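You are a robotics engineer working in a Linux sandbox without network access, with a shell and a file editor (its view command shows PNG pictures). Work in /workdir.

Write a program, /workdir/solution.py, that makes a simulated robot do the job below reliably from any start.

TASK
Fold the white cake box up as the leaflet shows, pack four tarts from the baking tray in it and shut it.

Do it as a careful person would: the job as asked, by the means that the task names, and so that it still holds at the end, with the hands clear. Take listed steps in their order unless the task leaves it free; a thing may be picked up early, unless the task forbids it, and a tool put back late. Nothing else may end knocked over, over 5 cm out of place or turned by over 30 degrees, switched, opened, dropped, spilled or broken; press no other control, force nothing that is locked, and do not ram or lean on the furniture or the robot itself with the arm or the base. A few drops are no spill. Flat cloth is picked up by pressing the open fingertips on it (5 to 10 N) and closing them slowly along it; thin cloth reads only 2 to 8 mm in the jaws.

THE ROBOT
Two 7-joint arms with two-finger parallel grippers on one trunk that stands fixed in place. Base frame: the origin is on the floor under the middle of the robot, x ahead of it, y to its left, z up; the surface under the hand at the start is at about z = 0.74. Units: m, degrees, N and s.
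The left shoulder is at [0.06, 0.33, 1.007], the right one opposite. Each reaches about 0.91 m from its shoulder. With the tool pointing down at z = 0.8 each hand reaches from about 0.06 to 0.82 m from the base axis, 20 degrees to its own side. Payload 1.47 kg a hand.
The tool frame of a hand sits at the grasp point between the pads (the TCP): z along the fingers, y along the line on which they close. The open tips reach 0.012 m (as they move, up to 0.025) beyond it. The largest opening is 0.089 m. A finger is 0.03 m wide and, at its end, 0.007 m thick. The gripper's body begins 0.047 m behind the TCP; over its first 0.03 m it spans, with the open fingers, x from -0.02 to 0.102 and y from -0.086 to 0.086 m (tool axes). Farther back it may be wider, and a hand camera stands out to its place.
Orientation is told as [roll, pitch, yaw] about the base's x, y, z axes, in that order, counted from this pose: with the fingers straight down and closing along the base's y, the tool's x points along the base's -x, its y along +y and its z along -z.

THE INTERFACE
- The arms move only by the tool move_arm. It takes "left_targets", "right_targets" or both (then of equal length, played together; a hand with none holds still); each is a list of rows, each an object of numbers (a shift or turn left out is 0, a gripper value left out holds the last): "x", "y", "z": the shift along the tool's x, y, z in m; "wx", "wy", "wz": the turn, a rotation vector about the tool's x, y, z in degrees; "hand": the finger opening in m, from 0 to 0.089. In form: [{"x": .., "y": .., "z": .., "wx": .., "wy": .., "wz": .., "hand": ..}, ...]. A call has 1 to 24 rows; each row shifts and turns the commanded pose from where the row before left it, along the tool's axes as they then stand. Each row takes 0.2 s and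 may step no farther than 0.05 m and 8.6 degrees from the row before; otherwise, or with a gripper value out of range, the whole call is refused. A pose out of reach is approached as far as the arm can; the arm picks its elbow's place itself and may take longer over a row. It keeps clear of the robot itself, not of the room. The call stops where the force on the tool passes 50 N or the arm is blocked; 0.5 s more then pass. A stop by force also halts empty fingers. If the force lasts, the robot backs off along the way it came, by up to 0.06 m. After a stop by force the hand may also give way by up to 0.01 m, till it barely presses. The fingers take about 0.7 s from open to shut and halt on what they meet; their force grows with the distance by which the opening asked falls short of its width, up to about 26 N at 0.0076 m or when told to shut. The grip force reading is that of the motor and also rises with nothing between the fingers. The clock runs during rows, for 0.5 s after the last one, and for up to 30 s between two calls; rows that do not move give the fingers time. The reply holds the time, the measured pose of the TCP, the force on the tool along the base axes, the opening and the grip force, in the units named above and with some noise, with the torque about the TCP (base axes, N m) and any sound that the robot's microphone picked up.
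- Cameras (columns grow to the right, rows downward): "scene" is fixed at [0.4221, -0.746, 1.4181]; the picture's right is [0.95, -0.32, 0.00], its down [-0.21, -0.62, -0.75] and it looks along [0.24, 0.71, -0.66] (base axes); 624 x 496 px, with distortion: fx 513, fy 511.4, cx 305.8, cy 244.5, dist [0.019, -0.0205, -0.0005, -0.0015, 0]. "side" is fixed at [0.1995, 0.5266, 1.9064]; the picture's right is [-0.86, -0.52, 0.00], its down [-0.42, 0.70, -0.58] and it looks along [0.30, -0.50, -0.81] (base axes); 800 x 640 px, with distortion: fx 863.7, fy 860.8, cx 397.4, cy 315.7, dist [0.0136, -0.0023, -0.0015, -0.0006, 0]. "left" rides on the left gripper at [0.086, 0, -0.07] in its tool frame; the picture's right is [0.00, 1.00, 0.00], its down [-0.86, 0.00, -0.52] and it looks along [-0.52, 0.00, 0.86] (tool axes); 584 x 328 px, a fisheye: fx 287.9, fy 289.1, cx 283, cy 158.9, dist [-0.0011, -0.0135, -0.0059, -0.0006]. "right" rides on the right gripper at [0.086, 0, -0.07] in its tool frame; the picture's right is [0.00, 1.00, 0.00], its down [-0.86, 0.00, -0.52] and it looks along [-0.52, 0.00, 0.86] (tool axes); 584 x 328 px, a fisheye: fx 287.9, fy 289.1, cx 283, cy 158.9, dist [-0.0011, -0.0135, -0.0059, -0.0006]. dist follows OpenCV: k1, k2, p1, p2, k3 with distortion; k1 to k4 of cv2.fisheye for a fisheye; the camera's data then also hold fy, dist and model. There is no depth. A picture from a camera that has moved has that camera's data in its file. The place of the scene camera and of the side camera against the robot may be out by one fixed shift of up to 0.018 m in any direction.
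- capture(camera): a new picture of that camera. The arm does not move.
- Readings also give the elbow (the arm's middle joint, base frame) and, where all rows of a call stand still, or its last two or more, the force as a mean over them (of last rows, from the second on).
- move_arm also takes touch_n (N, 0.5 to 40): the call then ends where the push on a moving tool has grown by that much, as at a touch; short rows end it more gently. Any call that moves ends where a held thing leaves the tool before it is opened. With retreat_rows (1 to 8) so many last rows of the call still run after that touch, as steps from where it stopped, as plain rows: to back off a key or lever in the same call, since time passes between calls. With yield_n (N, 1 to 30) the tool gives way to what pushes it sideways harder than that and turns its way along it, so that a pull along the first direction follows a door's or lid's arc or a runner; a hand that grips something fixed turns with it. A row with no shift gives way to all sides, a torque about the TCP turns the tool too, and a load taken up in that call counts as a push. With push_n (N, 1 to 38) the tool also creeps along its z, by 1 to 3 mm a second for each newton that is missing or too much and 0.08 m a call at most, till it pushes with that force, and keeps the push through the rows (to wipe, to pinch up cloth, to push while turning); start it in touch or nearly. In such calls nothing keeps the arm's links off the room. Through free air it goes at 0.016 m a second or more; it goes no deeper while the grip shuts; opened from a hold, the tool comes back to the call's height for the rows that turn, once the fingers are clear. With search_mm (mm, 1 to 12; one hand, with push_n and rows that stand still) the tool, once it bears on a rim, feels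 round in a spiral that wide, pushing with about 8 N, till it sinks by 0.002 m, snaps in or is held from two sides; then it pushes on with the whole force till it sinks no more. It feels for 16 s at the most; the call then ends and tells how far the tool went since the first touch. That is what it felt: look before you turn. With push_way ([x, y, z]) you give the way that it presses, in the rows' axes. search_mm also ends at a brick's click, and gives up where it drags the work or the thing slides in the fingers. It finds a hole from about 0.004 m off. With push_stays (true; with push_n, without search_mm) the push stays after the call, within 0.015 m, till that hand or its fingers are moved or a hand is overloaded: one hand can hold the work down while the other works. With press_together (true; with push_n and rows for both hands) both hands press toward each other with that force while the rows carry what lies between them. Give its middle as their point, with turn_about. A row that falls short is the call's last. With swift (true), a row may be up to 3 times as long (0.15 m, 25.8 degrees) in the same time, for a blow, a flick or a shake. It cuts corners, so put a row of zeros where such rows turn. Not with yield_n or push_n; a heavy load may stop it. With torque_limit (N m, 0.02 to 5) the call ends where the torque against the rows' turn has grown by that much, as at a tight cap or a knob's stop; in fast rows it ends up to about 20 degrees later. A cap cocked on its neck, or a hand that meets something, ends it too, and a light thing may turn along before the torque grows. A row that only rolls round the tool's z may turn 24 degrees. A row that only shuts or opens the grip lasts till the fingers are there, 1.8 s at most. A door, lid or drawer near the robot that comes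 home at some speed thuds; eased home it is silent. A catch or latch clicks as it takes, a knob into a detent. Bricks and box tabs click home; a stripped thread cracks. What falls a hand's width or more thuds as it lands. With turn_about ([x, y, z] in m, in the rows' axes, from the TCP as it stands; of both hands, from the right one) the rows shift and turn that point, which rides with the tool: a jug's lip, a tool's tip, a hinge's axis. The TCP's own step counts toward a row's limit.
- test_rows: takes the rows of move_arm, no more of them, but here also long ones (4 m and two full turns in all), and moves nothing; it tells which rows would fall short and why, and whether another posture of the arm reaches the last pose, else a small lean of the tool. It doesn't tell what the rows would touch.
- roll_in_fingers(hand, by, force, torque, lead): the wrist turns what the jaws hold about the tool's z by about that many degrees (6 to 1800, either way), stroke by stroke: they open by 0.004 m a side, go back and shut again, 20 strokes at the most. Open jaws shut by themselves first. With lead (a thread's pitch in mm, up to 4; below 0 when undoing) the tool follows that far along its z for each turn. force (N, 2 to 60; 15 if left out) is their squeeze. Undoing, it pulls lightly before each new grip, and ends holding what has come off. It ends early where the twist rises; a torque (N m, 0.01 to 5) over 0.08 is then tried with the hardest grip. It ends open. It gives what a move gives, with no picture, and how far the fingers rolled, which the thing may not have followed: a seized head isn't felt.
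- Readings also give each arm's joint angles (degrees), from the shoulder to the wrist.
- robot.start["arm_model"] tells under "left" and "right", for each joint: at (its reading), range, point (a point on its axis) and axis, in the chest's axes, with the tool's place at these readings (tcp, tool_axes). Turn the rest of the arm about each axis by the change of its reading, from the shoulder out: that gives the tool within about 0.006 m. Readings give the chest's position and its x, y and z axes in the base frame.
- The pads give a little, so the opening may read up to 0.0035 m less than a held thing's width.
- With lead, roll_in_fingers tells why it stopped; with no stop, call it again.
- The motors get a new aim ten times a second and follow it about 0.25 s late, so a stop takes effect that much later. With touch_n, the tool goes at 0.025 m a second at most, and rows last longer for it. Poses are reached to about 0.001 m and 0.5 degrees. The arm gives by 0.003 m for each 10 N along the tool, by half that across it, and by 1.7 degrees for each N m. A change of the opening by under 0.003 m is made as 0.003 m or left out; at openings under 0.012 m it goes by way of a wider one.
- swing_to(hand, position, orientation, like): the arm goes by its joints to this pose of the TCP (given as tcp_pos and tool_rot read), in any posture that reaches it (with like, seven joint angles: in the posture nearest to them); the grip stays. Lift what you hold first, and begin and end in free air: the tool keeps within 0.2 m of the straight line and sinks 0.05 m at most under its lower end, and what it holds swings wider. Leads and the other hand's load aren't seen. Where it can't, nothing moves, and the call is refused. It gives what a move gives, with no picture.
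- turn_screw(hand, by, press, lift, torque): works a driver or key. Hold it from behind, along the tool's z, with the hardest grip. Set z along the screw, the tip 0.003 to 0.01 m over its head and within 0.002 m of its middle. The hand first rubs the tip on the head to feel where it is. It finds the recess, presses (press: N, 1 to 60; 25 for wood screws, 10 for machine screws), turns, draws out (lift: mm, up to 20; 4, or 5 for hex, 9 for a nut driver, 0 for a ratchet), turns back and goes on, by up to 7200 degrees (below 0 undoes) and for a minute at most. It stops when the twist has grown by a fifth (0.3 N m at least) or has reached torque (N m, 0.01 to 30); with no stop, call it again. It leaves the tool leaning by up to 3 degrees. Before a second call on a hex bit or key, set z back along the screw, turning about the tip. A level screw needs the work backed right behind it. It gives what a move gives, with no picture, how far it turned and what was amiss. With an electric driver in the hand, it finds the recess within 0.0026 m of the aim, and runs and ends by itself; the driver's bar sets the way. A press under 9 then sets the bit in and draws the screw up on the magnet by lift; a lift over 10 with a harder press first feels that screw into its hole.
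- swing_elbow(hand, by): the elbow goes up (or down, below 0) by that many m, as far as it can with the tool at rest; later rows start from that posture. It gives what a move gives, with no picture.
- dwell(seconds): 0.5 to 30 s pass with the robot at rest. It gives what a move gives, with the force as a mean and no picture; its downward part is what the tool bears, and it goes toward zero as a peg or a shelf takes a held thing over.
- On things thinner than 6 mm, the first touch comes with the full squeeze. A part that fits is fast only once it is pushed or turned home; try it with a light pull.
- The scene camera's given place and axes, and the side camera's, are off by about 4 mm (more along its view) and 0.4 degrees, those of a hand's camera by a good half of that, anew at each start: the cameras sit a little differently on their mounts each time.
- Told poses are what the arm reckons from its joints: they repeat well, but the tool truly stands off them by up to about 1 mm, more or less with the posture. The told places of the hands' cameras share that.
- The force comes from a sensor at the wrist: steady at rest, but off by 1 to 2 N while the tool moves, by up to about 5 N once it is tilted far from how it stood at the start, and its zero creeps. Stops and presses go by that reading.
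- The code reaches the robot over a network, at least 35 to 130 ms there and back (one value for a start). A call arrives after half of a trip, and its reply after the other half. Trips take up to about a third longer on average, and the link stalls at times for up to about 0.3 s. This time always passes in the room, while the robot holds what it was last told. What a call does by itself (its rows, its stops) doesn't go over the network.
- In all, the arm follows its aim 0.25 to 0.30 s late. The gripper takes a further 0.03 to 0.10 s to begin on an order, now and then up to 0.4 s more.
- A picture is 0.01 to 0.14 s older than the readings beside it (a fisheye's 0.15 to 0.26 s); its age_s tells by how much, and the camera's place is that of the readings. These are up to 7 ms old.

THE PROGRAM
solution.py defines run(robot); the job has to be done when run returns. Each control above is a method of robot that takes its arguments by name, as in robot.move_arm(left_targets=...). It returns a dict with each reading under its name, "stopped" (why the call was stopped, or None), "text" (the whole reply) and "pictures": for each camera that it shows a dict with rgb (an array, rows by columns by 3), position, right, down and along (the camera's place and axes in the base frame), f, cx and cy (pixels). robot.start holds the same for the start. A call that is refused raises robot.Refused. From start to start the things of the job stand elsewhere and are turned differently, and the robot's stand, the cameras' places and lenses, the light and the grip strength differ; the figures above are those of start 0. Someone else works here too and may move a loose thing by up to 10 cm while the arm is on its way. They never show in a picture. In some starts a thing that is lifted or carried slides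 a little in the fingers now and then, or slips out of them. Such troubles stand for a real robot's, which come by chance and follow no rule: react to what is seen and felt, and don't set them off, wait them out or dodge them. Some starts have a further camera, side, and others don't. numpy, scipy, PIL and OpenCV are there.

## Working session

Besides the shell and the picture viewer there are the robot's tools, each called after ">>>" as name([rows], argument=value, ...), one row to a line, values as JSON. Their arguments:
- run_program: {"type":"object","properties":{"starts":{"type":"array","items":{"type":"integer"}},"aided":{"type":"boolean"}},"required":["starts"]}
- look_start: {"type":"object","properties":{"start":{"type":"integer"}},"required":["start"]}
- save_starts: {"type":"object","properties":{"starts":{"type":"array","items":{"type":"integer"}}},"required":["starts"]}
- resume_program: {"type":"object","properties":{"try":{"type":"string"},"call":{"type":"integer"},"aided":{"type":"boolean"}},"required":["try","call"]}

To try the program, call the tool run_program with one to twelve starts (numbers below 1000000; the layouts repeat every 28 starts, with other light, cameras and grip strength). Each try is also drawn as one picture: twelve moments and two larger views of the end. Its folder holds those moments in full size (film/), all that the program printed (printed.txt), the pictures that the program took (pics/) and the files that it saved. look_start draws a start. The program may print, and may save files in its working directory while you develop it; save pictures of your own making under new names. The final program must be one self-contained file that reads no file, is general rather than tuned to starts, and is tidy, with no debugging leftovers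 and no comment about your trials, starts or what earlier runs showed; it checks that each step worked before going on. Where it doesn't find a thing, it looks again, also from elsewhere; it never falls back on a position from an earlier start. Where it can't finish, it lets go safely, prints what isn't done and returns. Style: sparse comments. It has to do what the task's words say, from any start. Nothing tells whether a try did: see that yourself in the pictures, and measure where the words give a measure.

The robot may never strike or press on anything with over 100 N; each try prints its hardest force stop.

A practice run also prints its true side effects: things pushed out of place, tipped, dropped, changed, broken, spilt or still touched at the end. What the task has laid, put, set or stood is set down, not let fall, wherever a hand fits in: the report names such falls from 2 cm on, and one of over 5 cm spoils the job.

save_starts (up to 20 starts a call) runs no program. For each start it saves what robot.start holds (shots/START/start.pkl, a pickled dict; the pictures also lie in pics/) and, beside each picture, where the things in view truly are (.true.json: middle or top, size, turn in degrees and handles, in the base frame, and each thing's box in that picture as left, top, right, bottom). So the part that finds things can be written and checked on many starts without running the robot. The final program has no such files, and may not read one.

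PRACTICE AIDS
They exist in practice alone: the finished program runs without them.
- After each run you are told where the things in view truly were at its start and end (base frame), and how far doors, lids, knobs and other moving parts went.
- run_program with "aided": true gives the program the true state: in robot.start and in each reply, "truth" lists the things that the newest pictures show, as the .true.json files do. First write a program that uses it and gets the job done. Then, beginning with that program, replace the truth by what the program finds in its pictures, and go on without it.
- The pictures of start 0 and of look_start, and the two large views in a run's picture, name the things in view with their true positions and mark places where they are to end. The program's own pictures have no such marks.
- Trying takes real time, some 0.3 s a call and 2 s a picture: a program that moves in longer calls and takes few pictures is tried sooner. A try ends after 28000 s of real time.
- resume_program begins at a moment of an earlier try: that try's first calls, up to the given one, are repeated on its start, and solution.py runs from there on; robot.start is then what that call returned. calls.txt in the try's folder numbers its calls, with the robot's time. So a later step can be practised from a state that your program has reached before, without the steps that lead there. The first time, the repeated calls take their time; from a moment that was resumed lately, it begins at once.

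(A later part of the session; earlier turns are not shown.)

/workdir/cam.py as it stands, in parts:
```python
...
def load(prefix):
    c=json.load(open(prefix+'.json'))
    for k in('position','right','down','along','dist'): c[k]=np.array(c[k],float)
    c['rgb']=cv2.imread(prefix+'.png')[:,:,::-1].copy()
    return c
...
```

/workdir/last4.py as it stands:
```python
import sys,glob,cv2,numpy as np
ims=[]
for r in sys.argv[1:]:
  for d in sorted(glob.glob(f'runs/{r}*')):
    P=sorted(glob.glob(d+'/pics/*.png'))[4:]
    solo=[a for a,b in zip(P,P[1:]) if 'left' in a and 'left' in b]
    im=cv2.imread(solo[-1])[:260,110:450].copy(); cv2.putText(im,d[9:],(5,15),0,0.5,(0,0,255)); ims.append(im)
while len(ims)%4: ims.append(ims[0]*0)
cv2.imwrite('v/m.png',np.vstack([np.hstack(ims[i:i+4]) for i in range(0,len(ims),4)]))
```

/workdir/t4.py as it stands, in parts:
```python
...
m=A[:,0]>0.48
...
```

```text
truly, at the start (base frame, m): white cake box middle [0.671, -0.179, 0.74], turned -173.0 degrees; tart middle [0.586, 0.157, 0.755], turned -100.0 degrees; white cake box inside top [0.671, -0.18, 0.741], turned -173.0 degrees; tart middle [0.654, 0.099, 0.755], turned 180.0 degrees; tart middle [0.713, 0.167, 0.755], turned 140.0 degrees; tart middle [0.644, 0.226, 0.755], turned -140.0 degrees; white cake box right side middle [0.569, -0.192, 0.74], turned to 0.0 degrees (shut 90.0, open 0.0); white cake box right back ear middle [0.583, -0.298, 0.74], turned to 0.0 degrees (shut 90.0, open 0.0); white cake box right front ear middle [0.555, -0.082, 0.74], turned to -0.0 degrees (shut 90.0, open 0.0); white cake box back wall middle [0.685, -0.286, 0.74], turned to -0.0 degrees (shut 90.0, open 0.0); white cake box right lid wing middle [0.605, -0.403, 0.74], turned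 to 0.0 degrees (shut 90.0, open 0.0); white cake box front wall middle [0.658, -0.071, 0.74], turned to -0.0 degrees (shut 90.0, open 0.0); white cake box wall top middle [0.655, -0.047, 0.74], turned to -0.0 degrees (shut 90.0, open 0.0); white cake box inner wall middle [0.652, -0.022, 0.74], turned to 0.0 degrees (shut 90.0, open 0.0); white cake box lid middle [0.698, -0.388, 0.74], turned to 0.0 degrees (shut 90.0, open 0.0); baking tray middle [0.649, 0.162, 0.742], turned 140.0 degrees
truly, at the end (base frame, m): white cake box middle [0.456, -0.104, 0.74], turned 180.0 degrees; tart middle [0.422, -0.137, 0.754], turned -101.0 degrees; white cake box inside top [0.456, -0.106, 0.741], turned 180.0 degrees; tart middle [0.488, -0.14, 0.754], turned 178.0 degrees; tart middle [0.422, -0.071, 0.754], turned -139.0 degrees; tart middle [0.487, -0.072, 0.754], turned 140.0 degrees; white cake box wall top middle [0.456, -0.02, 0.783], turned to 89.6 degrees (shut 90.0, open 0.0); white cake box lid middle [0.456, -0.111, 0.783], turned to 93.0 degrees (shut 90.0, open 0.0); white cake box lid flap middle [0.456, -0.029, 0.766], turned to 86.4 degrees (shut 90.0, open 0.0); white cake box front wall middle [0.456, -0.017, 0.762], turned to 89.3 degrees (shut 90.0, open 0.0); white cake box back wall middle [0.455, -0.192, 0.762], turned to 87.0 degrees (shut 90.0, open 0.0); white cake box inner wall middle [0.456, -0.024, 0.762], turned to 89.5 degrees (shut 90.0, open 0.0); white cake box left front ear middle [0.511, -0.021, 0.762], turned to 89.5 degrees (shut 90.0, open 0.0); white cake box left back ear middle [0.513, -0.187, 0.762], turned to 89.3 degrees (shut 90.0, open 0.0); white cake box right back ear middle [0.398, -0.187, 0.762], turned to 89.3 degrees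 (shut 90.0, open 0.0); white cake box left lid wing middle [0.532, -0.108, 0.766], turned to 91.1 degrees (shut 90.0, open 0.0)
truly, parts that move: white cake box right side turns from 90 (shut) to 0 (open) degrees: 0 at the start, 0 to 137.2 on the way, 89.2 at the end; white cake box right back ear turns from 90 (shut) to 0 (open) degrees: 0 at the start, -5.5 to 171.4 on the way, 89.3 at the end; white cake box right front ear turns from 90 (shut) to 0 (open) degrees: -0 at the start, -5.6 to 146.6 on the way, 89.5 at the end; white cake box back wall turns from 90 (shut) to 0 (open) degrees: -0 at the start, -2 to 90.6 on the way, 87 at the end; white cake box right lid wing turns from 90 (shut) to 0 (open) degrees: 0 at the start, 0 to 172 on the way, 91.5 at the end; white cake box front wall turns from 90 (shut) to 0 (open) degrees: -0 at the start, -0 to 90.7 on the way, 89.3 at the end; white cake box wall top turns from 90 (shut) to 0 (open) degrees: -0 at the start, -0.1 to 99.1 on the way, 89.6 at the end; white cake box inner wall turns from 90 (shut) to 0 (open) degrees: 0 at the start, 0 to 108.4 on the way, 89.5 at the end
The box is folded, holds four tarts and is shut.

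start 5045: the program ran to its end; ended at 696 s after 438 calls; force stops 0; side effects: none; picture: runs/081_start5045/film.png
truly, at the start (base frame, m): white cake box middle [0.655, -0.297, 0.734], turned -173.0 degrees; tart middle [0.76, 0.067, 0.749], turned 63.0 degrees; white cake box inside top [0.655, -0.299, 0.735], turned -173.0 degrees; tart middle [0.685, 0.019, 0.749], turned 23.0 degrees; tart middle [0.712, 0.143, 0.749], turned -17.0 degrees; tart middle [0.636, 0.094, 0.749], turned -57.0 degrees; white cake box right front ear middle [0.539, -0.201, 0.734], turned to -0.0 degrees (shut 90.0, open 0.0); white cake box right side middle [0.552, -0.31, 0.734], turned to 0.0 degrees (shut 90.0, open 0.0); yellow napkin middle [0.715, 0.337, 0.748], its own corners [[0.603, 0.39, 0.737], [0.632, 0.301, 0.733], [0.764, 0.236, 0.735], [0.751, 0.392, 0.737]], 33% lying open; white cake box front wall middle [0.641, -0.19, 0.734], turned to -0.0 degrees (shut 90.0, open 0.0); white cake box wall top middle [0.638, -0.165, 0.734], turned to -0.0 degrees (shut 90.0, open 0.0); white cake box inner wall middle [0.635, -0.141, 0.734], turned to 0.0 degrees (shut 90.0, open 0.0); baking tray middle [0.698, 0.081, 0.736], turned -57.0 degrees; white cake box right back ear middle [0.566, -0.417, 0.734], turned to 0.0 degrees (shut 90.0, open 0.0); white cake box back wall middle [0.668, -0.405, 0.734], turned to -0.0 degrees (shut 90.0, open 0.0); white cake box left front ear middle [0.743, -0.175, 0.734], turned to -0.0 degrees (shut 90.0, open 0.0)
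truly, at the end (base frame, m): white cake box middle [0.455, -0.105, 0.734], turned 180.0 degrees; tart middle [0.422, -0.142, 0.748], turned -58.0 degrees; white cake box inside top [0.455, -0.107, 0.735], turned 180.0 degrees; tart middle [0.489, -0.139, 0.748], turned 82.0 degrees; tart middle [0.423, -0.075, 0.748], turned -17.0 degrees; tart middle [0.489, -0.074, 0.748], turned 65.0 degrees; white cake box wall top middle [0.456, -0.022, 0.777], turned to 90.1 degrees (shut 90.0, open 0.0); white cake box lid middle [0.455, -0.112, 0.777], turned to 93.1 degrees (shut 90.0, open 0.0); white cake box lid flap middle [0.456, -0.03, 0.759], turned to 86.3 degrees (shut 90.0, open 0.0); white cake box front wall middle [0.456, -0.018, 0.756], turned to 89.3 degrees (shut 90.0, open 0.0); white cake box back wall middle [0.455, -0.193, 0.756], turned to 87.0 degrees (shut 90.0, open 0.0); white cake box inner wall middle [0.456, -0.025, 0.756], turned to 89.0 degrees (shut 90.0, open 0.0); white cake box right front ear middle [0.401, -0.022, 0.756], turned to 89.5 degrees (shut 90.0, open 0.0); white cake box left front ear middle [0.51, -0.022, 0.756], turned to 89.5 degrees (shut 90.0, open 0.0); white cake box left back ear middle [0.513, -0.189, 0.756], turned to 89.3 degrees (shut 90.0, open 0.0); white cake box right back ear middle [0.398, -0.189, 0.756], turned to 89.3 degrees (shut 90.0, open 0.0)
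truly, parts that move: white cake box right front ear turns from 90 (shut) to 0 (open) degrees: -0 at the start, -5.3 to 146 on the way, 89.5 at the end; white cake box right side turns from 90 (shut) to 0 (open) degrees: 0 at the start, 0 to 137.1 on the way, 89.3 at the end; white cake box front wall turns from 90 (shut) to 0 (open) degrees: -0 at the start, -0 to 90.6 on the way, 89.3 at the end; white cake box wall top turns from 90 (shut) to 0 (open) degrees: -0 at the start, -0.1 to 99.1 on the way, 90.1 at the end; white cake box inner wall turns from 90 (shut) to 0 (open) degrees: 0 at the start, 0 to 108.3 on the way, 89 at the end; white cake box right back ear turns from 90 (shut) to 0 (open) degrees: 0 at the start, -5.3 to 171.2 on the way, 89.3 at the end; white cake box back wall turns from 90 (shut) to 0 (open) degrees: -0 at the start, -2.1 to 90.6 on the way, 87 at the end; white cake box left front ear turns from 90 (shut) to 0 (open) degrees: -0 at the start, -0.4 to 144.1 on the way, 89.5 at the end
The box is folded, holds four tarts and is shut.

start 5046: the program ran to its end; ended at 703 s after 429 calls; force stops 0; side effects: none; picture: runs/081_start5046/film.png
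truly, at the start (base frame, m): white cake box middle [0.596, -0.144, 0.733], turned 143.0 degrees; tart middle [0.66, 0.187, 0.748], turned 174.0 degrees; white cake box inside top [0.595, -0.145, 0.734], turned 143.0 degrees; tart middle [0.57, 0.18, 0.748], turned -146.0 degrees; tart middle [0.577, 0.091, 0.748], turned 134.0 degrees; tart middle [0.667, 0.097, 0.748], turned 94.0 degrees; baking tray middle [0.619, 0.139, 0.735], turned 94.0 degrees; white cake box right back ear middle [0.449, -0.167, 0.733], turned to 0.0 degrees (shut 90.0, open 0.0); white cake box right side middle [0.514, -0.082, 0.733], turned to 0.0 degrees (shut 90.0, open 0.0); white cake box right lid wing middle [0.393, -0.258, 0.733], turned to 0.0 degrees (shut 90.0, open 0.0); white cake box right front ear middle [0.581, 0.006, 0.733], turned to -0.0 degrees (shut 90.0, open 0.0); white cake box back wall middle [0.531, -0.23, 0.733], turned to -0.0 degrees (shut 90.0, open 0.0); white cake box lid middle [0.469, -0.312, 0.733], turned to 0.0 degrees (shut 90.0, open 0.0); white cake box lid flap middle [0.409, -0.391, 0.733], turned to 0.0 degrees (shut 90.0, open 0.0); white cake box inner wall middle [0.692, -0.018, 0.733], turned to 0.0 degrees (shut 90.0, open 0.0); white cake box wall top middle [0.677, -0.038, 0.733], turned to -0.0 degrees (shut 90.0, open 0.0)
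truly, at the end (base frame, m): white cake box middle [0.457, -0.106, 0.733], turned -180.0 degrees; tart middle [0.425, -0.141, 0.747], turned 135.0 degrees; white cake box inside top [0.457, -0.107, 0.734], turned -180.0 degrees; tart middle [0.492, -0.141, 0.747], turned -145.0 degrees; tart middle [0.424, -0.075, 0.747], turned 96.0 degrees; tart middle [0.49, -0.074, 0.747], turned 174.0 degrees; white cake box wall top middle [0.457, -0.022, 0.776], turned to 87.1 degrees (shut 90.0, open 0.0); white cake box lid middle [0.457, -0.113, 0.776], turned to 93.0 degrees (shut 90.0, open 0.0); white cake box lid flap middle [0.457, -0.03, 0.759], turned to 86.4 degrees (shut 90.0, open 0.0); white cake box back wall middle [0.458, -0.193, 0.755], turned to 87.1 degrees (shut 90.0, open 0.0); white cake box front wall middle [0.457, -0.019, 0.755], turned to 89.3 degrees (shut 90.0, open 0.0); white cake box inner wall middle [0.457, -0.026, 0.755], turned to 92.0 degrees (shut 90.0, open 0.0); white cake box right back ear middle [0.4, -0.189, 0.755], turned to 89.3 degrees (shut 90.0, open 0.0); white cake box left back ear middle [0.515, -0.189, 0.755], turned to 89.3 degrees (shut 90.0, open 0.0); white cake box left front ear middle [0.511, -0.022, 0.755], turned to 89.5 degrees (shut 90.0, open 0.0); white cake box right front ear middle [0.402, -0.023, 0.755], turned to 89.5 degrees (shut 90.0, open 0.0)
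truly, parts that move: white cake box right back ear turns from 90 (shut) to 0 (open) degrees: 0 at the start, -4.3 to 170.5 on the way, 89.3 at the end; white cake box right side turns from 90 (shut) to 0 (open) degrees: 0 at the start, 0 to 136.8 on the way, 89 at the end; white cake box right lid wing turns from 90 (shut) to 0 (open) degrees: 0 at the start, -0.1 to 172 on the way, 92.2 at the end; white cake box right front ear turns from 90 (shut) to 0 (open) degrees: -0 at the start, -4.4 to 144.7 on the way, 89.5 at the end; white cake box back wall turns from 90 (shut) to 0 (open) degrees: -0 at the start, -2.1 to 90.6 on the way, 87.1 at the end; white cake box lid turns from 90 (shut) to 0 (open) degrees: 0 at the start, -0.9 to 93 on the way, 93 at the end; white cake box lid flap turns from 90 (shut) to 0 (open) degrees: 0 at the start, -3.3 to 111.3 on the way, 86.4 at the end; white cake box inner wall turns from 90 (shut) to 0 (open) degrees: 0 at the start, 0 to 109.5 on the way, 92 at the end
The box is folded, holds four tarts and is shut.

start 5047: the program ran to its end; ended at 641 s after 405 calls; force stops 0; side effects: none; picture: runs/081_start5047/film.png
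truly, at the start (base frame, m): white cake box middle [0.649, -0.133, 0.75], turned -179.0 degrees; tart middle [0.674, 0.23, 0.766], turned -68.0 degrees; white cake box inside top [0.649, -0.134, 0.752], turned -179.0 degrees; tart middle [0.646, 0.144, 0.766], turned 12.0 degrees; tart middle [0.56, 0.173, 0.766], turned -28.0 degrees; tart middle [0.589, 0.258, 0.766], turned -108.0 degrees; baking tray middle [0.617, 0.201, 0.753], turned -108.0 degrees; white cake box right side middle [0.546, -0.134, 0.75], turned to 0.0 degrees (shut 90.0, open 0.0); white cake box right front ear middle [0.544, -0.024, 0.75], turned to -0.0 degrees (shut 90.0, open 0.0); white cake box right back ear middle [0.547, -0.241, 0.75], turned to 0.0 degrees (shut 90.0, open 0.0); yellow napkin middle [0.62, 0.479, 0.765], its own corners [[0.504, 0.525, 0.753], [0.54, 0.437, 0.75], [0.676, 0.382, 0.752], [0.652, 0.537, 0.753]], 33% lying open; white cake box front wall middle [0.647, -0.024, 0.75], turned to -0.0 degrees (shut 90.0, open 0.0); white cake box back wall middle [0.65, -0.241, 0.75], turned to -0.0 degrees (shut 90.0, open 0.0); white cake box wall top middle [0.647, 0.001, 0.75], turned to -0.0 degrees (shut 90.0, open 0.0); white cake box right lid wing middle [0.558, -0.348, 0.75], turned to 0.0 degrees (shut 90.0, open 0.0); white cake box inner wall middle [0.647, 0.025, 0.75], turned to 0.0 degrees (shut 90.0, open 0.0)
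truly, at the end (base frame, m): white cake box middle [0.458, -0.105, 0.75], turned -180.0 degrees; tart middle [0.426, -0.141, 0.765], turned -28.0 degrees; white cake box inside top [0.458, -0.106, 0.752], turned -180.0 degrees; tart middle [0.49, -0.14, 0.765], turned 13.0 degrees; tart middle [0.425, -0.072, 0.765], turned -109.0 degrees; tart middle [0.492, -0.072, 0.765], turned -68.0 degrees; white cake box wall top middle [0.458, -0.021, 0.793], turned to 90.7 degrees (shut 90.0, open 0.0); white cake box lid middle [0.458, -0.112, 0.793], turned to 93.0 degrees (shut 90.0, open 0.0); white cake box lid flap middle [0.458, -0.029, 0.776], turned to 86.3 degrees (shut 90.0, open 0.0); white cake box front wall middle [0.458, -0.018, 0.772], turned to 89.3 degrees (shut 90.0, open 0.0); white cake box back wall middle [0.459, -0.192, 0.772], turned to 87.0 degrees (shut 90.0, open 0.0); white cake box inner wall middle [0.458, -0.025, 0.772], turned to 88.4 degrees (shut 90.0, open 0.0); white cake box right front ear middle [0.403, -0.021, 0.772], turned to 89.5 degrees (shut 90.0, open 0.0); white cake box left front ear middle [0.513, -0.021, 0.772], turned to 89.5 degrees (shut 90.0, open 0.0); white cake box right back ear middle [0.401, -0.188, 0.772], turned to 89.3 degrees (shut 90.0, open 0.0); white cake box left back ear middle [0.516, -0.188, 0.772], turned to 89.3 degrees (shut 90.0, open 0.0)
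truly, parts that move: white cake box right side turns from 90 (shut) to 0 (open) degrees: 0 at the start, 0 to 137.1 on the way, 89.4 at the end; white cake box right front ear turns from 90 (shut) to 0 (open) degrees: -0 at the start, -5.2 to 147.6 on the way, 89.5 at the end; white cake box right back ear turns from 90 (shut) to 0 (open) degrees: 0 at the start, -5.2 to 172 on the way, 89.3 at the end; white cake box front wall turns from 90 (shut) to 0 (open) degrees: -0 at the start, -0 to 90.7 on the way, 89.3 at the end; white cake box back wall turns from 90 (shut) to 0 (open) degrees: -0 at the start, -2 to 90.6 on the way, 87 at the end; white cake box wall top turns from 90 (shut) to 0 (open) degrees: -0 at the start, -0 to 99 on the way, 90.7 at the end; white cake box right lid wing turns from 90 (shut) to 0 (open) degrees: 0 at the start, 0 to 172 on the way, 91.2 at the end; white cake box inner wall turns from 90 (shut) to 0 (open) degrees: 0 at the start, 0 to 108.3 on the way, 88.4 at the end
The box is folded, holds four tarts and is shut.
```

```bash
cd /workdir && python3 last4.py 081 && diff solution.py final_080.py && echo same && cat runs/081_*/printed.txt | sort | uniq -c && python3 - <<'E'
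import glob,cv2,numpy as np
ims=[]
for d in sorted(glob.glob('runs/08[01]_*')):
    im=cv2.imread(d+'/film.png')[600:,:640]
    im=cv2.resize(im,(320,200)); cv2.putText(im,d[-4:],(4,16),0,0.5,(0,0,255),1); ims.append(im)
cv2.imwrite('v/ends.png',np.vstack([np.hstack(ims[i:i+4]) for i in range(0,24,4)]))
E
```

```text
same
     12 The box is folded, holds four tarts and is shut.
```

View /workdir/v/m.png

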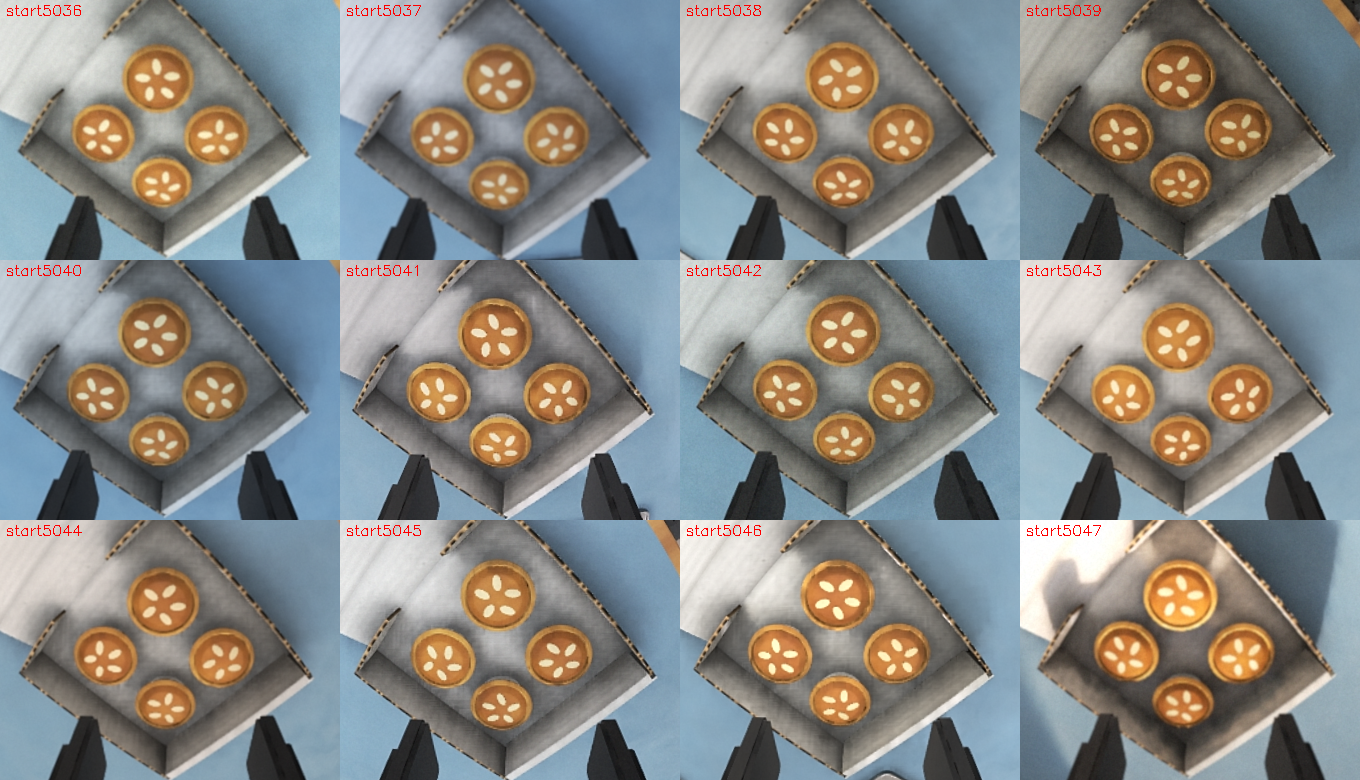

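View /workdir/v/ends.png

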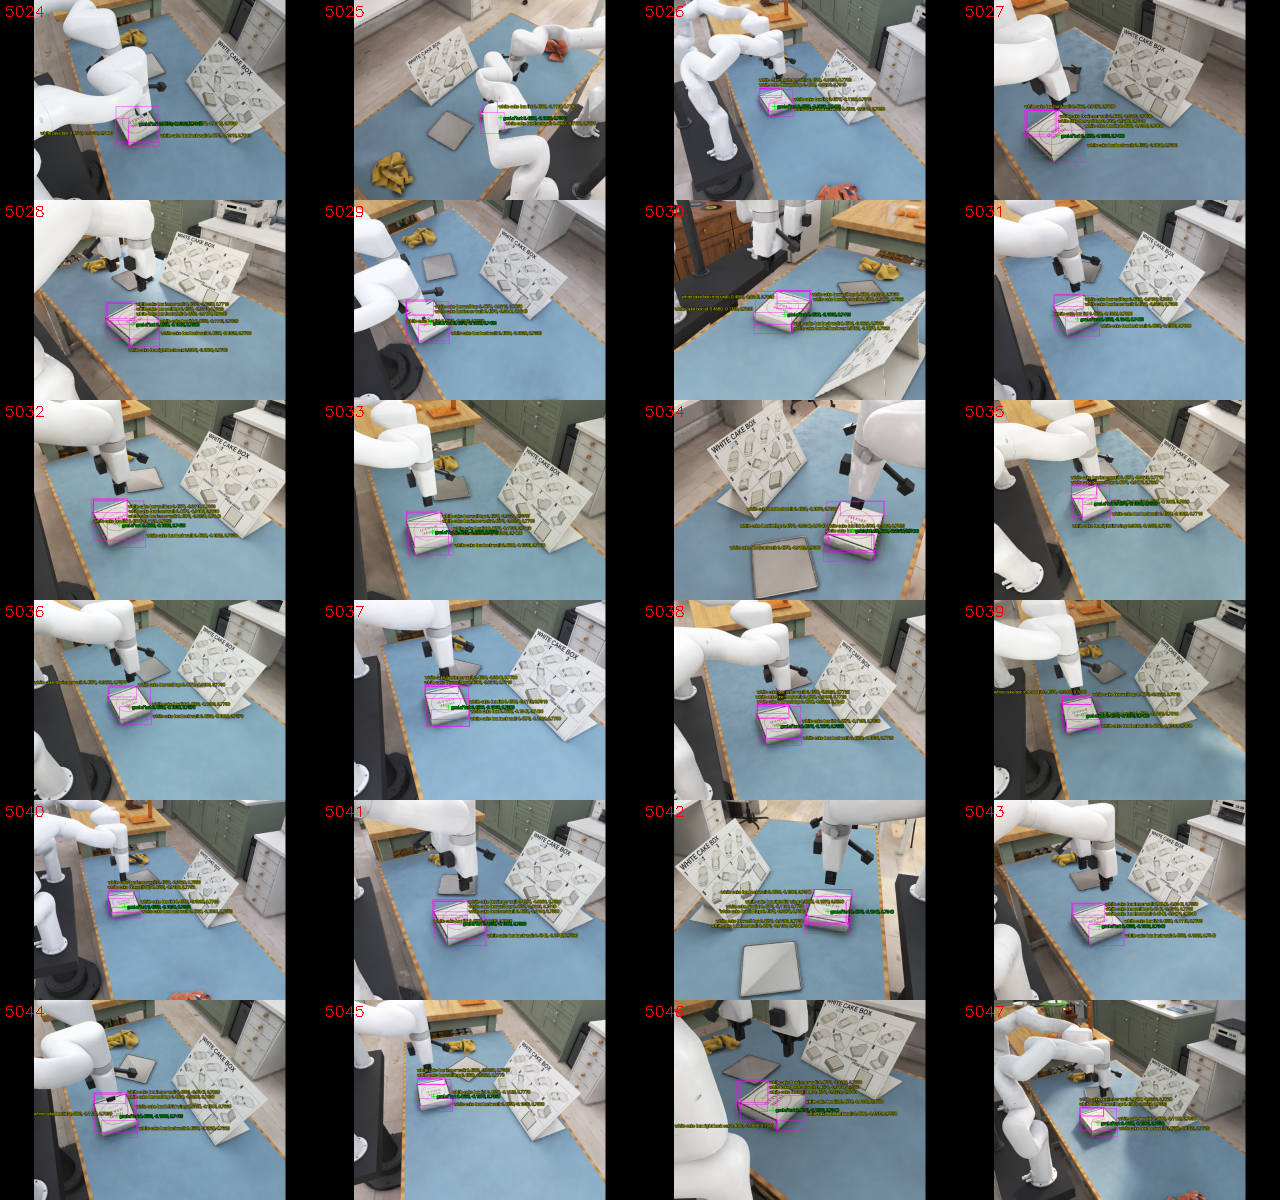

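```bash
cd /workdir && ls runs/081_start5036 && sed -n '330,345p' runs/081_start5036/calls.txt | cut -c1-220; cat runs/08[01]_*/calls.txt | sed -E 's/[-0-9.]+/N/g' | cut -c1-160 | sort | uniq -c | sort -rn | head -30; grep -n "def pack" -B75 -A45 solution.py
```

```text
calls.txt
film
film.png
pics
printed.txt
solution.py
330 535.6 s move_arm
331 537.3 s dwell
332 541.7 s move_arm
333 541.8 s capture
334 541.9 s capture
335 542.0 s capture
336 546.2 s move_arm
337 548.5 s move_arm
338 549.5 s move_arm
339 551.1 s move_arm
340 552.7 s move_arm
341 552.8 s capture
342 552.9 s capture
343 553.2 s capture
344 556.1 s move_arm
345 556.2 s capture
   7161 N N s move_arm
   2903 N N s capture
    145 N N s dwell
     48 N N s swing_to
1179-            blocked = sum(cos(camera - other) ** 4 for other in self.blocked_bearings)
1180-            return min(8, *gaps) - abs(camera - 225) / 100 - lean * abs(sin(camera - toward)) / 2 - 6 * blocked
1181-
1182-        lean = np.clip((distance(tart, SHOULDER[LEFT]) - 690) / 4, 0, 28)
1183-        toward = bearing(SHOULDER[LEFT] - tart)
1184-        camera = max(range(150, 316, 15), key=room)
1185-        return room(camera), camera, attitude(camera, lean, toward)
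1186-
1187-    def holds_tart(self):
1188-        view, pose = self.sight.views([LEFT])[0], self.arms.measured(LEFT)
1189-        spots = table_grid(pose.tip + 8 * UP, 6, 2.5)
1190-        red, _, blue = np.median(lookup(view.rgb, view.project(self.sight.state, spots)), axis=(0, 1)) + 20
1191-        return red > 1.3 * blue
1192-
1193-    def take_tart(self, surveyed):
1194-        """Grips a tart gently and gives the grip, or None if the tart has moved or can't be got at."""
1195-        arms = self.arms
1196-        _, camera, axes = self.tart_grip(surveyed)
1197-        self.stand(left=Pose(surveyed + CLEAR * UP, axes, 66))
1198-        arms.fly({LEFT: [Pose(surveyed + 50 * UP, axes, 66)]}, 15)
1199-        seen = self.see_tarts()
1200-        if not near(surveyed, seen, 40):
1201-            self.empty_places.append(surveyed)
1202-        if not near(surveyed, seen, 9):
1203-            return None
1204-        tart = min(seen, key=lambda t: distance(t, surveyed))
1205-        grip = Pose(tart + 13 * UP, axes, 66)
1206-        arms.fly({LEFT: [grip.shifted(22 * UP)]}, 15)
1207-        arms.move({LEFT: [grip]}, 3, touch_n=3.5)
1208-        if arms.aim[LEFT].tip[2] > grip.tip[2] + 3:
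1209-            self.blocked_bearings.append(camera)
1210-            return None
1211-        self.blocked_bearings.clear()
1212-        arms.move({LEFT: [grip.opened(width) for width in (58, 52, TART_GRIP)]}, still=2)
1213-        grip = grip.opened(TART_GRIP)
1214-        for _ in range(3):
1215-            arms.rest(1)
1216-            if arms.opening(LEFT) < TART_GRIP + 2.5:
1217-                break
1218-            arms.move({LEFT: [grip]}, still=2)
1219-        arms.aim[LEFT] = arms.aim[LEFT].opened(TART_GRIP)
1220-        return grip
1221-
1222-    def lower_tart(self, seat):
1223-        """Tells whether the tart came down to its seat."""
1224-        arms = self.arms
1225-        above = seat.shifted(54 * UP)
1226-        path = [arms.aim[LEFT].shifted(UP * (above.tip[2] - arms.aim[LEFT].tip[2])), above, seat.shifted(30 * UP)]
1227-        arms.move({LEFT: path}, 14)
1228-        arms.move({LEFT: [seat]}, 4, touch_n=3)
1229-        return arms.aim[LEFT].tip[2] < seat.tip[2] + 10
1230-
1231-    def move_tart(self, tart, slot):
1232-        arms = self.arms
1233-        _, camera, axes = self.tart_grip(tart)
1234-
1235-        def held(point):
1236-            return Pose(self.box.world(point), self.box.attitude(45) @ attitude(camera).T @ axes, TART_GRIP)
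1237-
1238-        grip = self.take_tart(tart)
1239-        if grip is None:
1240-            return
1241-        if self.box.local(tart)[1] < GATE + 10:
1242-            path = [grip.shifted(19 * UP), held([slot[0], GATE, 32]), held([slot[0], GATE, 66])]
1243-        else:
1244-            path = [grip.shifted(53 * UP)]
1245-        arms.move({LEFT: path}, 14)
1246-        if self.holds_tart():
1247-            if self.sight.track(span=130) and self.lower_tart(held(slot + 12.3 * UP)):
1248-                self.filled.add(slot)
1249-            else:
1250-                self.lower_tart(grip)
1251-        arms.move({LEFT: [arms.aim[LEFT].opened(60)]}, still=1)
1252-        self.rise(LEFT, height=90)
1253-
1254:    def packed_tarts(self):
1255-        """The tarts in the box, seen from further sides while some are missing."""
1256-        packed = []
1257-        for camera in (45, 0, -45):
1258-            spot = [25 * cos(camera), 25 * sin(camera) - 12, 135]
1259-            self.approach(lambda: {LEFT: Pose(self.box.world(spot), self.box.attitude(camera), 66)})
1260-            packed += [tart for tart in self.see_tarts() if self.in_box(tart) and not near(tart, packed, 35)]
1261-            if len(packed) >= len(self.filled):
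1262-                break
1263-        return packed
1264-
1265:    def pack(self):
1266-        self.empty_places.clear()
1267-        self.stand(150, right=Pose(self.box.world([-60, 215, 230]), self.box.attitude(180)))
1268-        for _ in range(10):
1269-            packed = self.packed_tarts()
1270-            free = [slot for slot in SLOTS if not near(self.box.world(slot), packed, 11)]
1271-            astray = [tart for tart in packed if not near(tart, self.box.world(SLOTS), 11)]
1272-            if not free:
1273-                return
1274-            if astray:
1275-                self.tarts = packed
1276-                self.move_tart(astray[0], min(free, key=lambda s: distance(self.box.world(s), astray[0])))
1277-                continue
1278-            self.survey_tarts(len(free))
1279-            if not self.tarts:
1280-                raise Failure('no further tart is to be seen')
1281-            gate = self.box.world([free[0][0], GATE, 0])
1282-            self.move_tart(min(self.tarts, key=lambda t: (self.tart_grip(t)[0] < 2, distance(t, gate))), free[0])
1283-        raise Failure('the tarts do not come to stand in their places')
1284-
1285-    def lid_pusher(self, back, lid, along=138.0):
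1286-        """The right hand behind the lid; a low lid rests with its end on the fingers' side."""
1287-        axes = self.box.attitude(90, 30, 90)
1288-        gap = (LID_LENGTH - along) * np.tan(np.radians(max(0, 60 - back - lid)))
1289-        corner = self.lid_point(0, along, -CARD / 2 - gap, back, lid)
1290-        corner -= axes[:, 2] * max(0, self.table + 24 - corner[2]) / cos(30)
1291-        return Pose(corner + 15 * axes[:, 0], axes)
1292-
1293-    def flap_guide(self, lid, flap, depth=20.0, above=0.0, push=0.0):
1294-        """The left hand astride the flap's crease, one finger on the lid and one on the flap."""
1295-        on_lid = self.lid_point(0, LID_LENGTH - 30, -CARD / 2, 90, lid)
1296-        on_flap = self.lid_point(0, LID_LENGTH + depth * cos(flap) + CARD / 2 * sin(flap),
1297-                                 depth * sin(flap) - CARD / 2 * cos(flap), 90, lid)
1298-        span = (on_lid - on_flap) @ self.box.axes
1299-        axes = self.box.attitude(180, bearing(span[1:]), -90)
1300-        middle = (on_lid + on_flap) / 2 - above * axes[:, 2] + push * self.box.axes[:, 1]
1301-        return Pose(middle, axes, np.linalg.norm(span))
1302-
1303-    def back_stop(self, y, z=28.0, lean=0.0):
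1304-        axes = self.box.attitude(90, lean, 90)
1305-        return Pose(self.box.world([0, y, z]) + 15 * axes[:, 0], axes)
1306-
1307-    def swing_lid(self):
1308-        """Pushes the lid over till its wings have entered the box."""
1309-        arms, pusher = self.arms, self.lid_pusher
1310-
```

```bash
cd /workdir && cat last4.py; ls runs/081_start5036/pics | tail -4; cat $(ls runs/081_start5036/pics/*left.json | tail -1)
```

```text
import sys,glob,cv2,numpy as np
ims=[]
for r in sys.argv[1:]:
  for d in sorted(glob.glob(f'runs/{r}*')):
    P=sorted(glob.glob(d+'/pics/*.png'))[4:]
    solo=[a for a,b in zip(P,P[1:]) if 'left' in a and 'left' in b]
    im=cv2.imread(solo[-1])[:260,110:450].copy(); cv2.putText(im,d[9:],(5,15),0,0.5,(0,0,255)); ims.append(im)
while len(ims)%4: ims.append(ims[0]*0)
cv2.imwrite('v/m.png',np.vstack([np.hstack(ims[i:i+4]) for i in range(0,len(ims),4)]))
478_left.json
478_left.png
479_right.json
479_right.png
{"position": [0.3713, 0.0068, 0.9574], "right": [-0.0006, 1.0, 0.0003], "down": [0.8564, 0.0003, 0.5164], "along": [0.5164, 0.0006, -0.8564], "f": 287.9, "cx": 283.0, "cy": 158.9, "fy": 289.1, "dist": [-0.0011, -0.0135, -0.0059, -0.0006], "model": "fisheye", "age_s": 0.201}
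```

```bash
cd /workdir && python3 - <<'E'
import glob,json,numpy as np,cv2
rows=[]
for d in sorted(glob.glob('runs/08[01]_*')):
    P=sorted(glob.glob(d+'/pics/*.png'))[4:]
    solo=[a for a,b in zip(P,P[1:]) if 'left' in a and 'left' in b]
    J=lambda p: json.load(open(p[:-3]+'json'))
    r=J(solo[-1])
    same=[p for p in P if 'left' in p and np.linalg.norm(np.subtract(J(p)['position'],r['position']))<0.01 and np.dot(J(p)['right'],r['right'])>0.99]
    print(d[-4:],len(same),[p[-12:-9] for p in same])
E
```

```text
5024 12 ['332', '334', '354', '356', '376', '378', '387', '389', '410', '412', '433', '435']
5025 10 ['333', '335', '355', '357', '377', '379', '399', '401', '421', '423']
5026 10 ['332', '334', '355', '357', '377', '379', '400', '402', '423', '425']
5027 10 ['334', '336', '357', '359', '379', '381', '402', '404', '425', '427']
5028 10 ['337', '339', '359', '361', '382', '384', '405', '407', '428', '430']
5029 10 ['330', '332', '352', '354', '374', '376', '397', '399', '421', '423']
5030 10 ['344', '346', '369', '371', '392', '394', '416', '418', '439', '441']
5031 12 ['330', '332', '352', '354', '374', '376', '385', '387', '407', '409', '429', '431']
5032 10 ['334', '336', '357', '359', '381', '383', '407', '409', '430', '432']
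5033 10 ['368', '370', '391', '393', '414', '416', '437', '439', '461', '463']
5034 10 ['332', '334', '354', '356', '376', '378', '398', '400', '420', '422']
5035 10 ['334', '336', '356', '358', '378', '380', '401', '403', '423', '425']
5036 12 ['332', '334', '342', '344', '364', '366', '386', '388', '409', '411', '432', '434']
5037 10 ['331', '333', '353', '355', '375', '377', '397', '399', '419', '421']
5038 10 ['330', '332', '352', '354', '374', '376', '397', '399', '420', '422']
5039 12 ['346', '348', '369', '371', '393', '395', '412', '414', '436', '438', '462', '464']
5040 10 ['360', '362', '382', '384', '404', '406', '427', '429', '450', '452']
5041 10 ['332', '334', '354', '356', '376', '378', '398', '400', '420', '422']
5042 12 ['332', '334', '354', '356', '377', '379', '400', '402', '410', '412', '433', '435']
5043 10 ['318', '320', '341', '343', '364', '366', '387', '389', '410', '412']
5044 12 ['337', '339', '361', '363', '383', '385', '393', '395', '415', '417', '438', '440']
5045 12 ['331', '333', '356', '358', '380', '382', '405', '407', '417', '419', '440', '442']
5046 10 ['343', '345', '365', '367', '387', '389', '409', '411', '431', '433']
5047 10 ['318', '320', '340', '342', '362', '364', '384', '386', '406', '408']
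```

```bash
cd /workdir && python3 - <<'E'
import glob,json,numpy as np,cv2
S={'080_start5024':(370,390),'080_start5031':(368,388),'081_start5036':(331,345),'081_start5042':(394,413),'081_start5044':(377,396),'081_start5045':(399,420),'081_start5039':(394,415)}
rows=[]
for d,(a,b) in S.items():
    P=[p for p in sorted(glob.glob(f'runs/{d}/pics/*left.png')) if a<=int(p[-12:-9])<=b]
    print(d,[p[-12:-9] for p in P])
    ims=[]
    for p in P[-10:]:
        im=cv2.resize(cv2.imread(p)[:,100:480],(190,164)); cv2.putText(im,d[-4:]+' '+p[-12:-9],(3,12),0,0.4,(0,0,255)); ims.append(im)
    while len(ims)<10: ims.append(ims[0]*0)
    rows.append(np.hstack(ims))
cv2.imwrite('v/m.png',np.vstack(rows))
E
```

```text
080_start5024 ['376', '378', '380', '384', '387', '389']
080_start5031 ['374', '376', '378', '382', '385', '387']
081_start5036 ['332', '334', '336', '339', '342', '344']
081_start5042 ['400', '402', '404', '407', '410', '412']
081_start5044 ['383', '385', '387', '390', '393', '395']
081_start5045 ['405', '407', '409', '411', '414', '417', '419']
081_start5039 ['395', '397', '400', '407', '412', '414']
```

View /workdir/v/m.png

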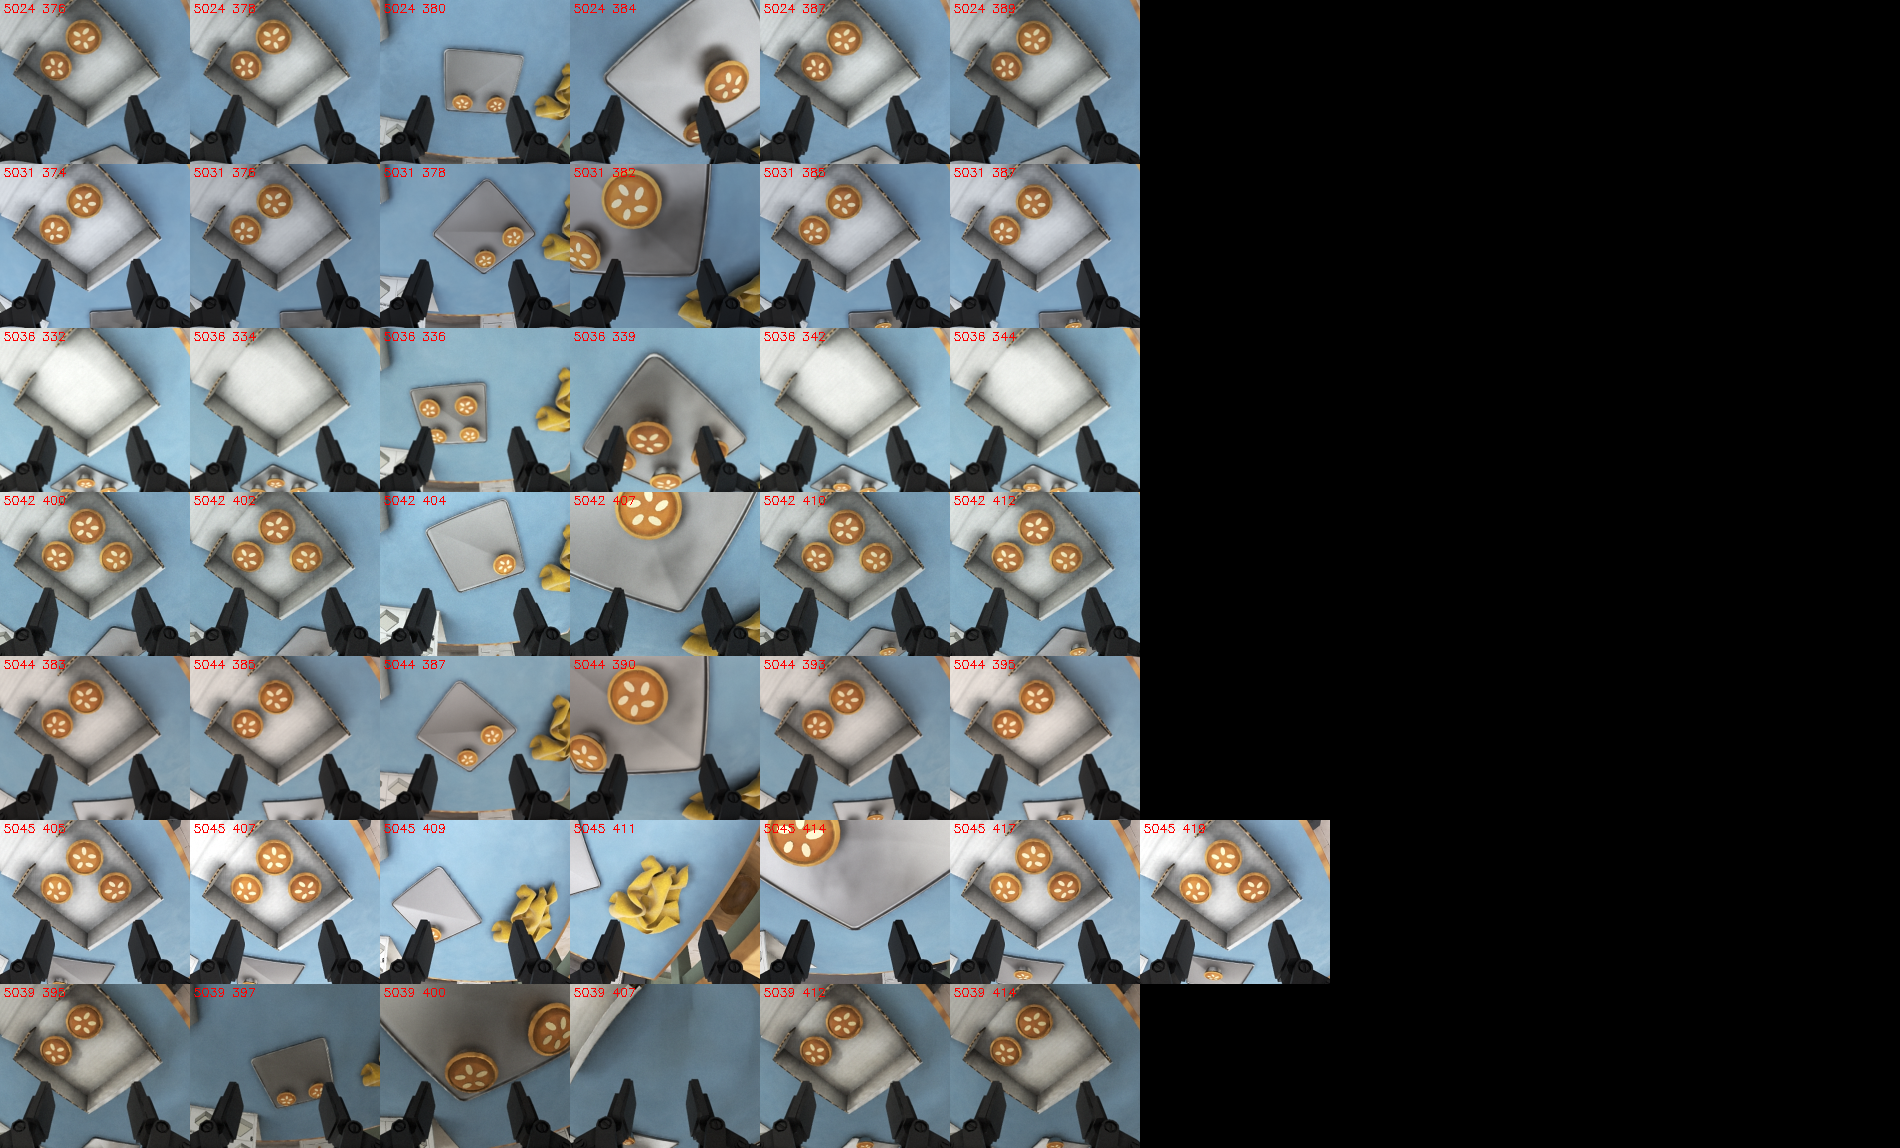

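```bash
cd /workdir && python3 - <<'E'
import glob,numpy as np,cv2
P=[p for p in sorted(glob.glob('runs/081_start5039/pics/*left.png')) if int(p[-12:-9]) in (397,400,407) or 415<=int(p[-12:-9])<=432]
ims=[]
for p in P[:6]:
    im=cv2.imread(p); cv2.putText(im,p[-12:-9],(3,14),0,0.5,(0,0,255)); ims.append(im)
while len(ims)<6: ims.append(ims[0]*0)
cv2.imwrite('v/m.png',np.vstack([np.hstack(ims[:3]),np.hstack(ims[3:])]))
E
diff solution.py runs/081_start5039/solution.py && echo "solution.py is the tested build"
```

```text
solution.py is the tested build
```

View /workdir/v/m.png

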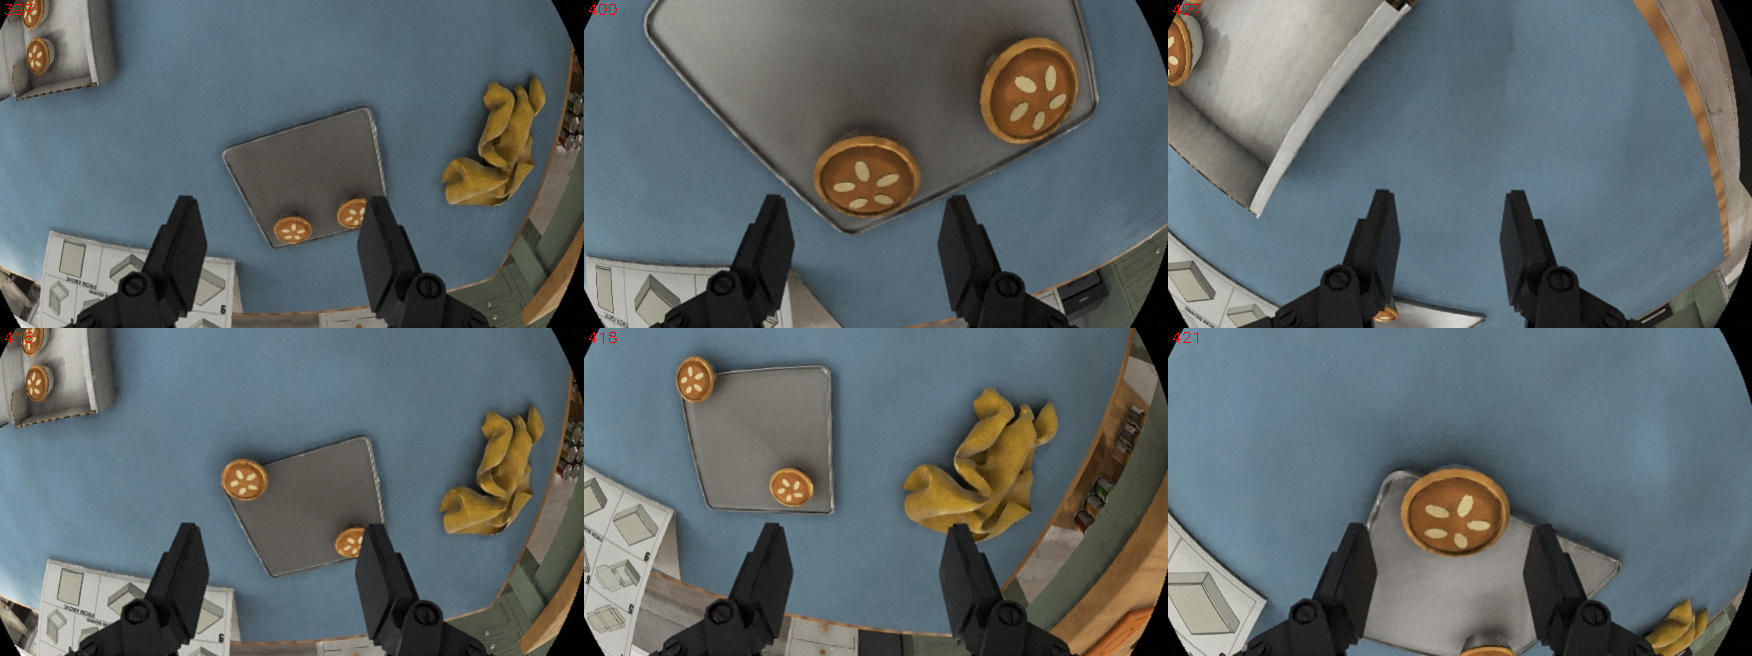

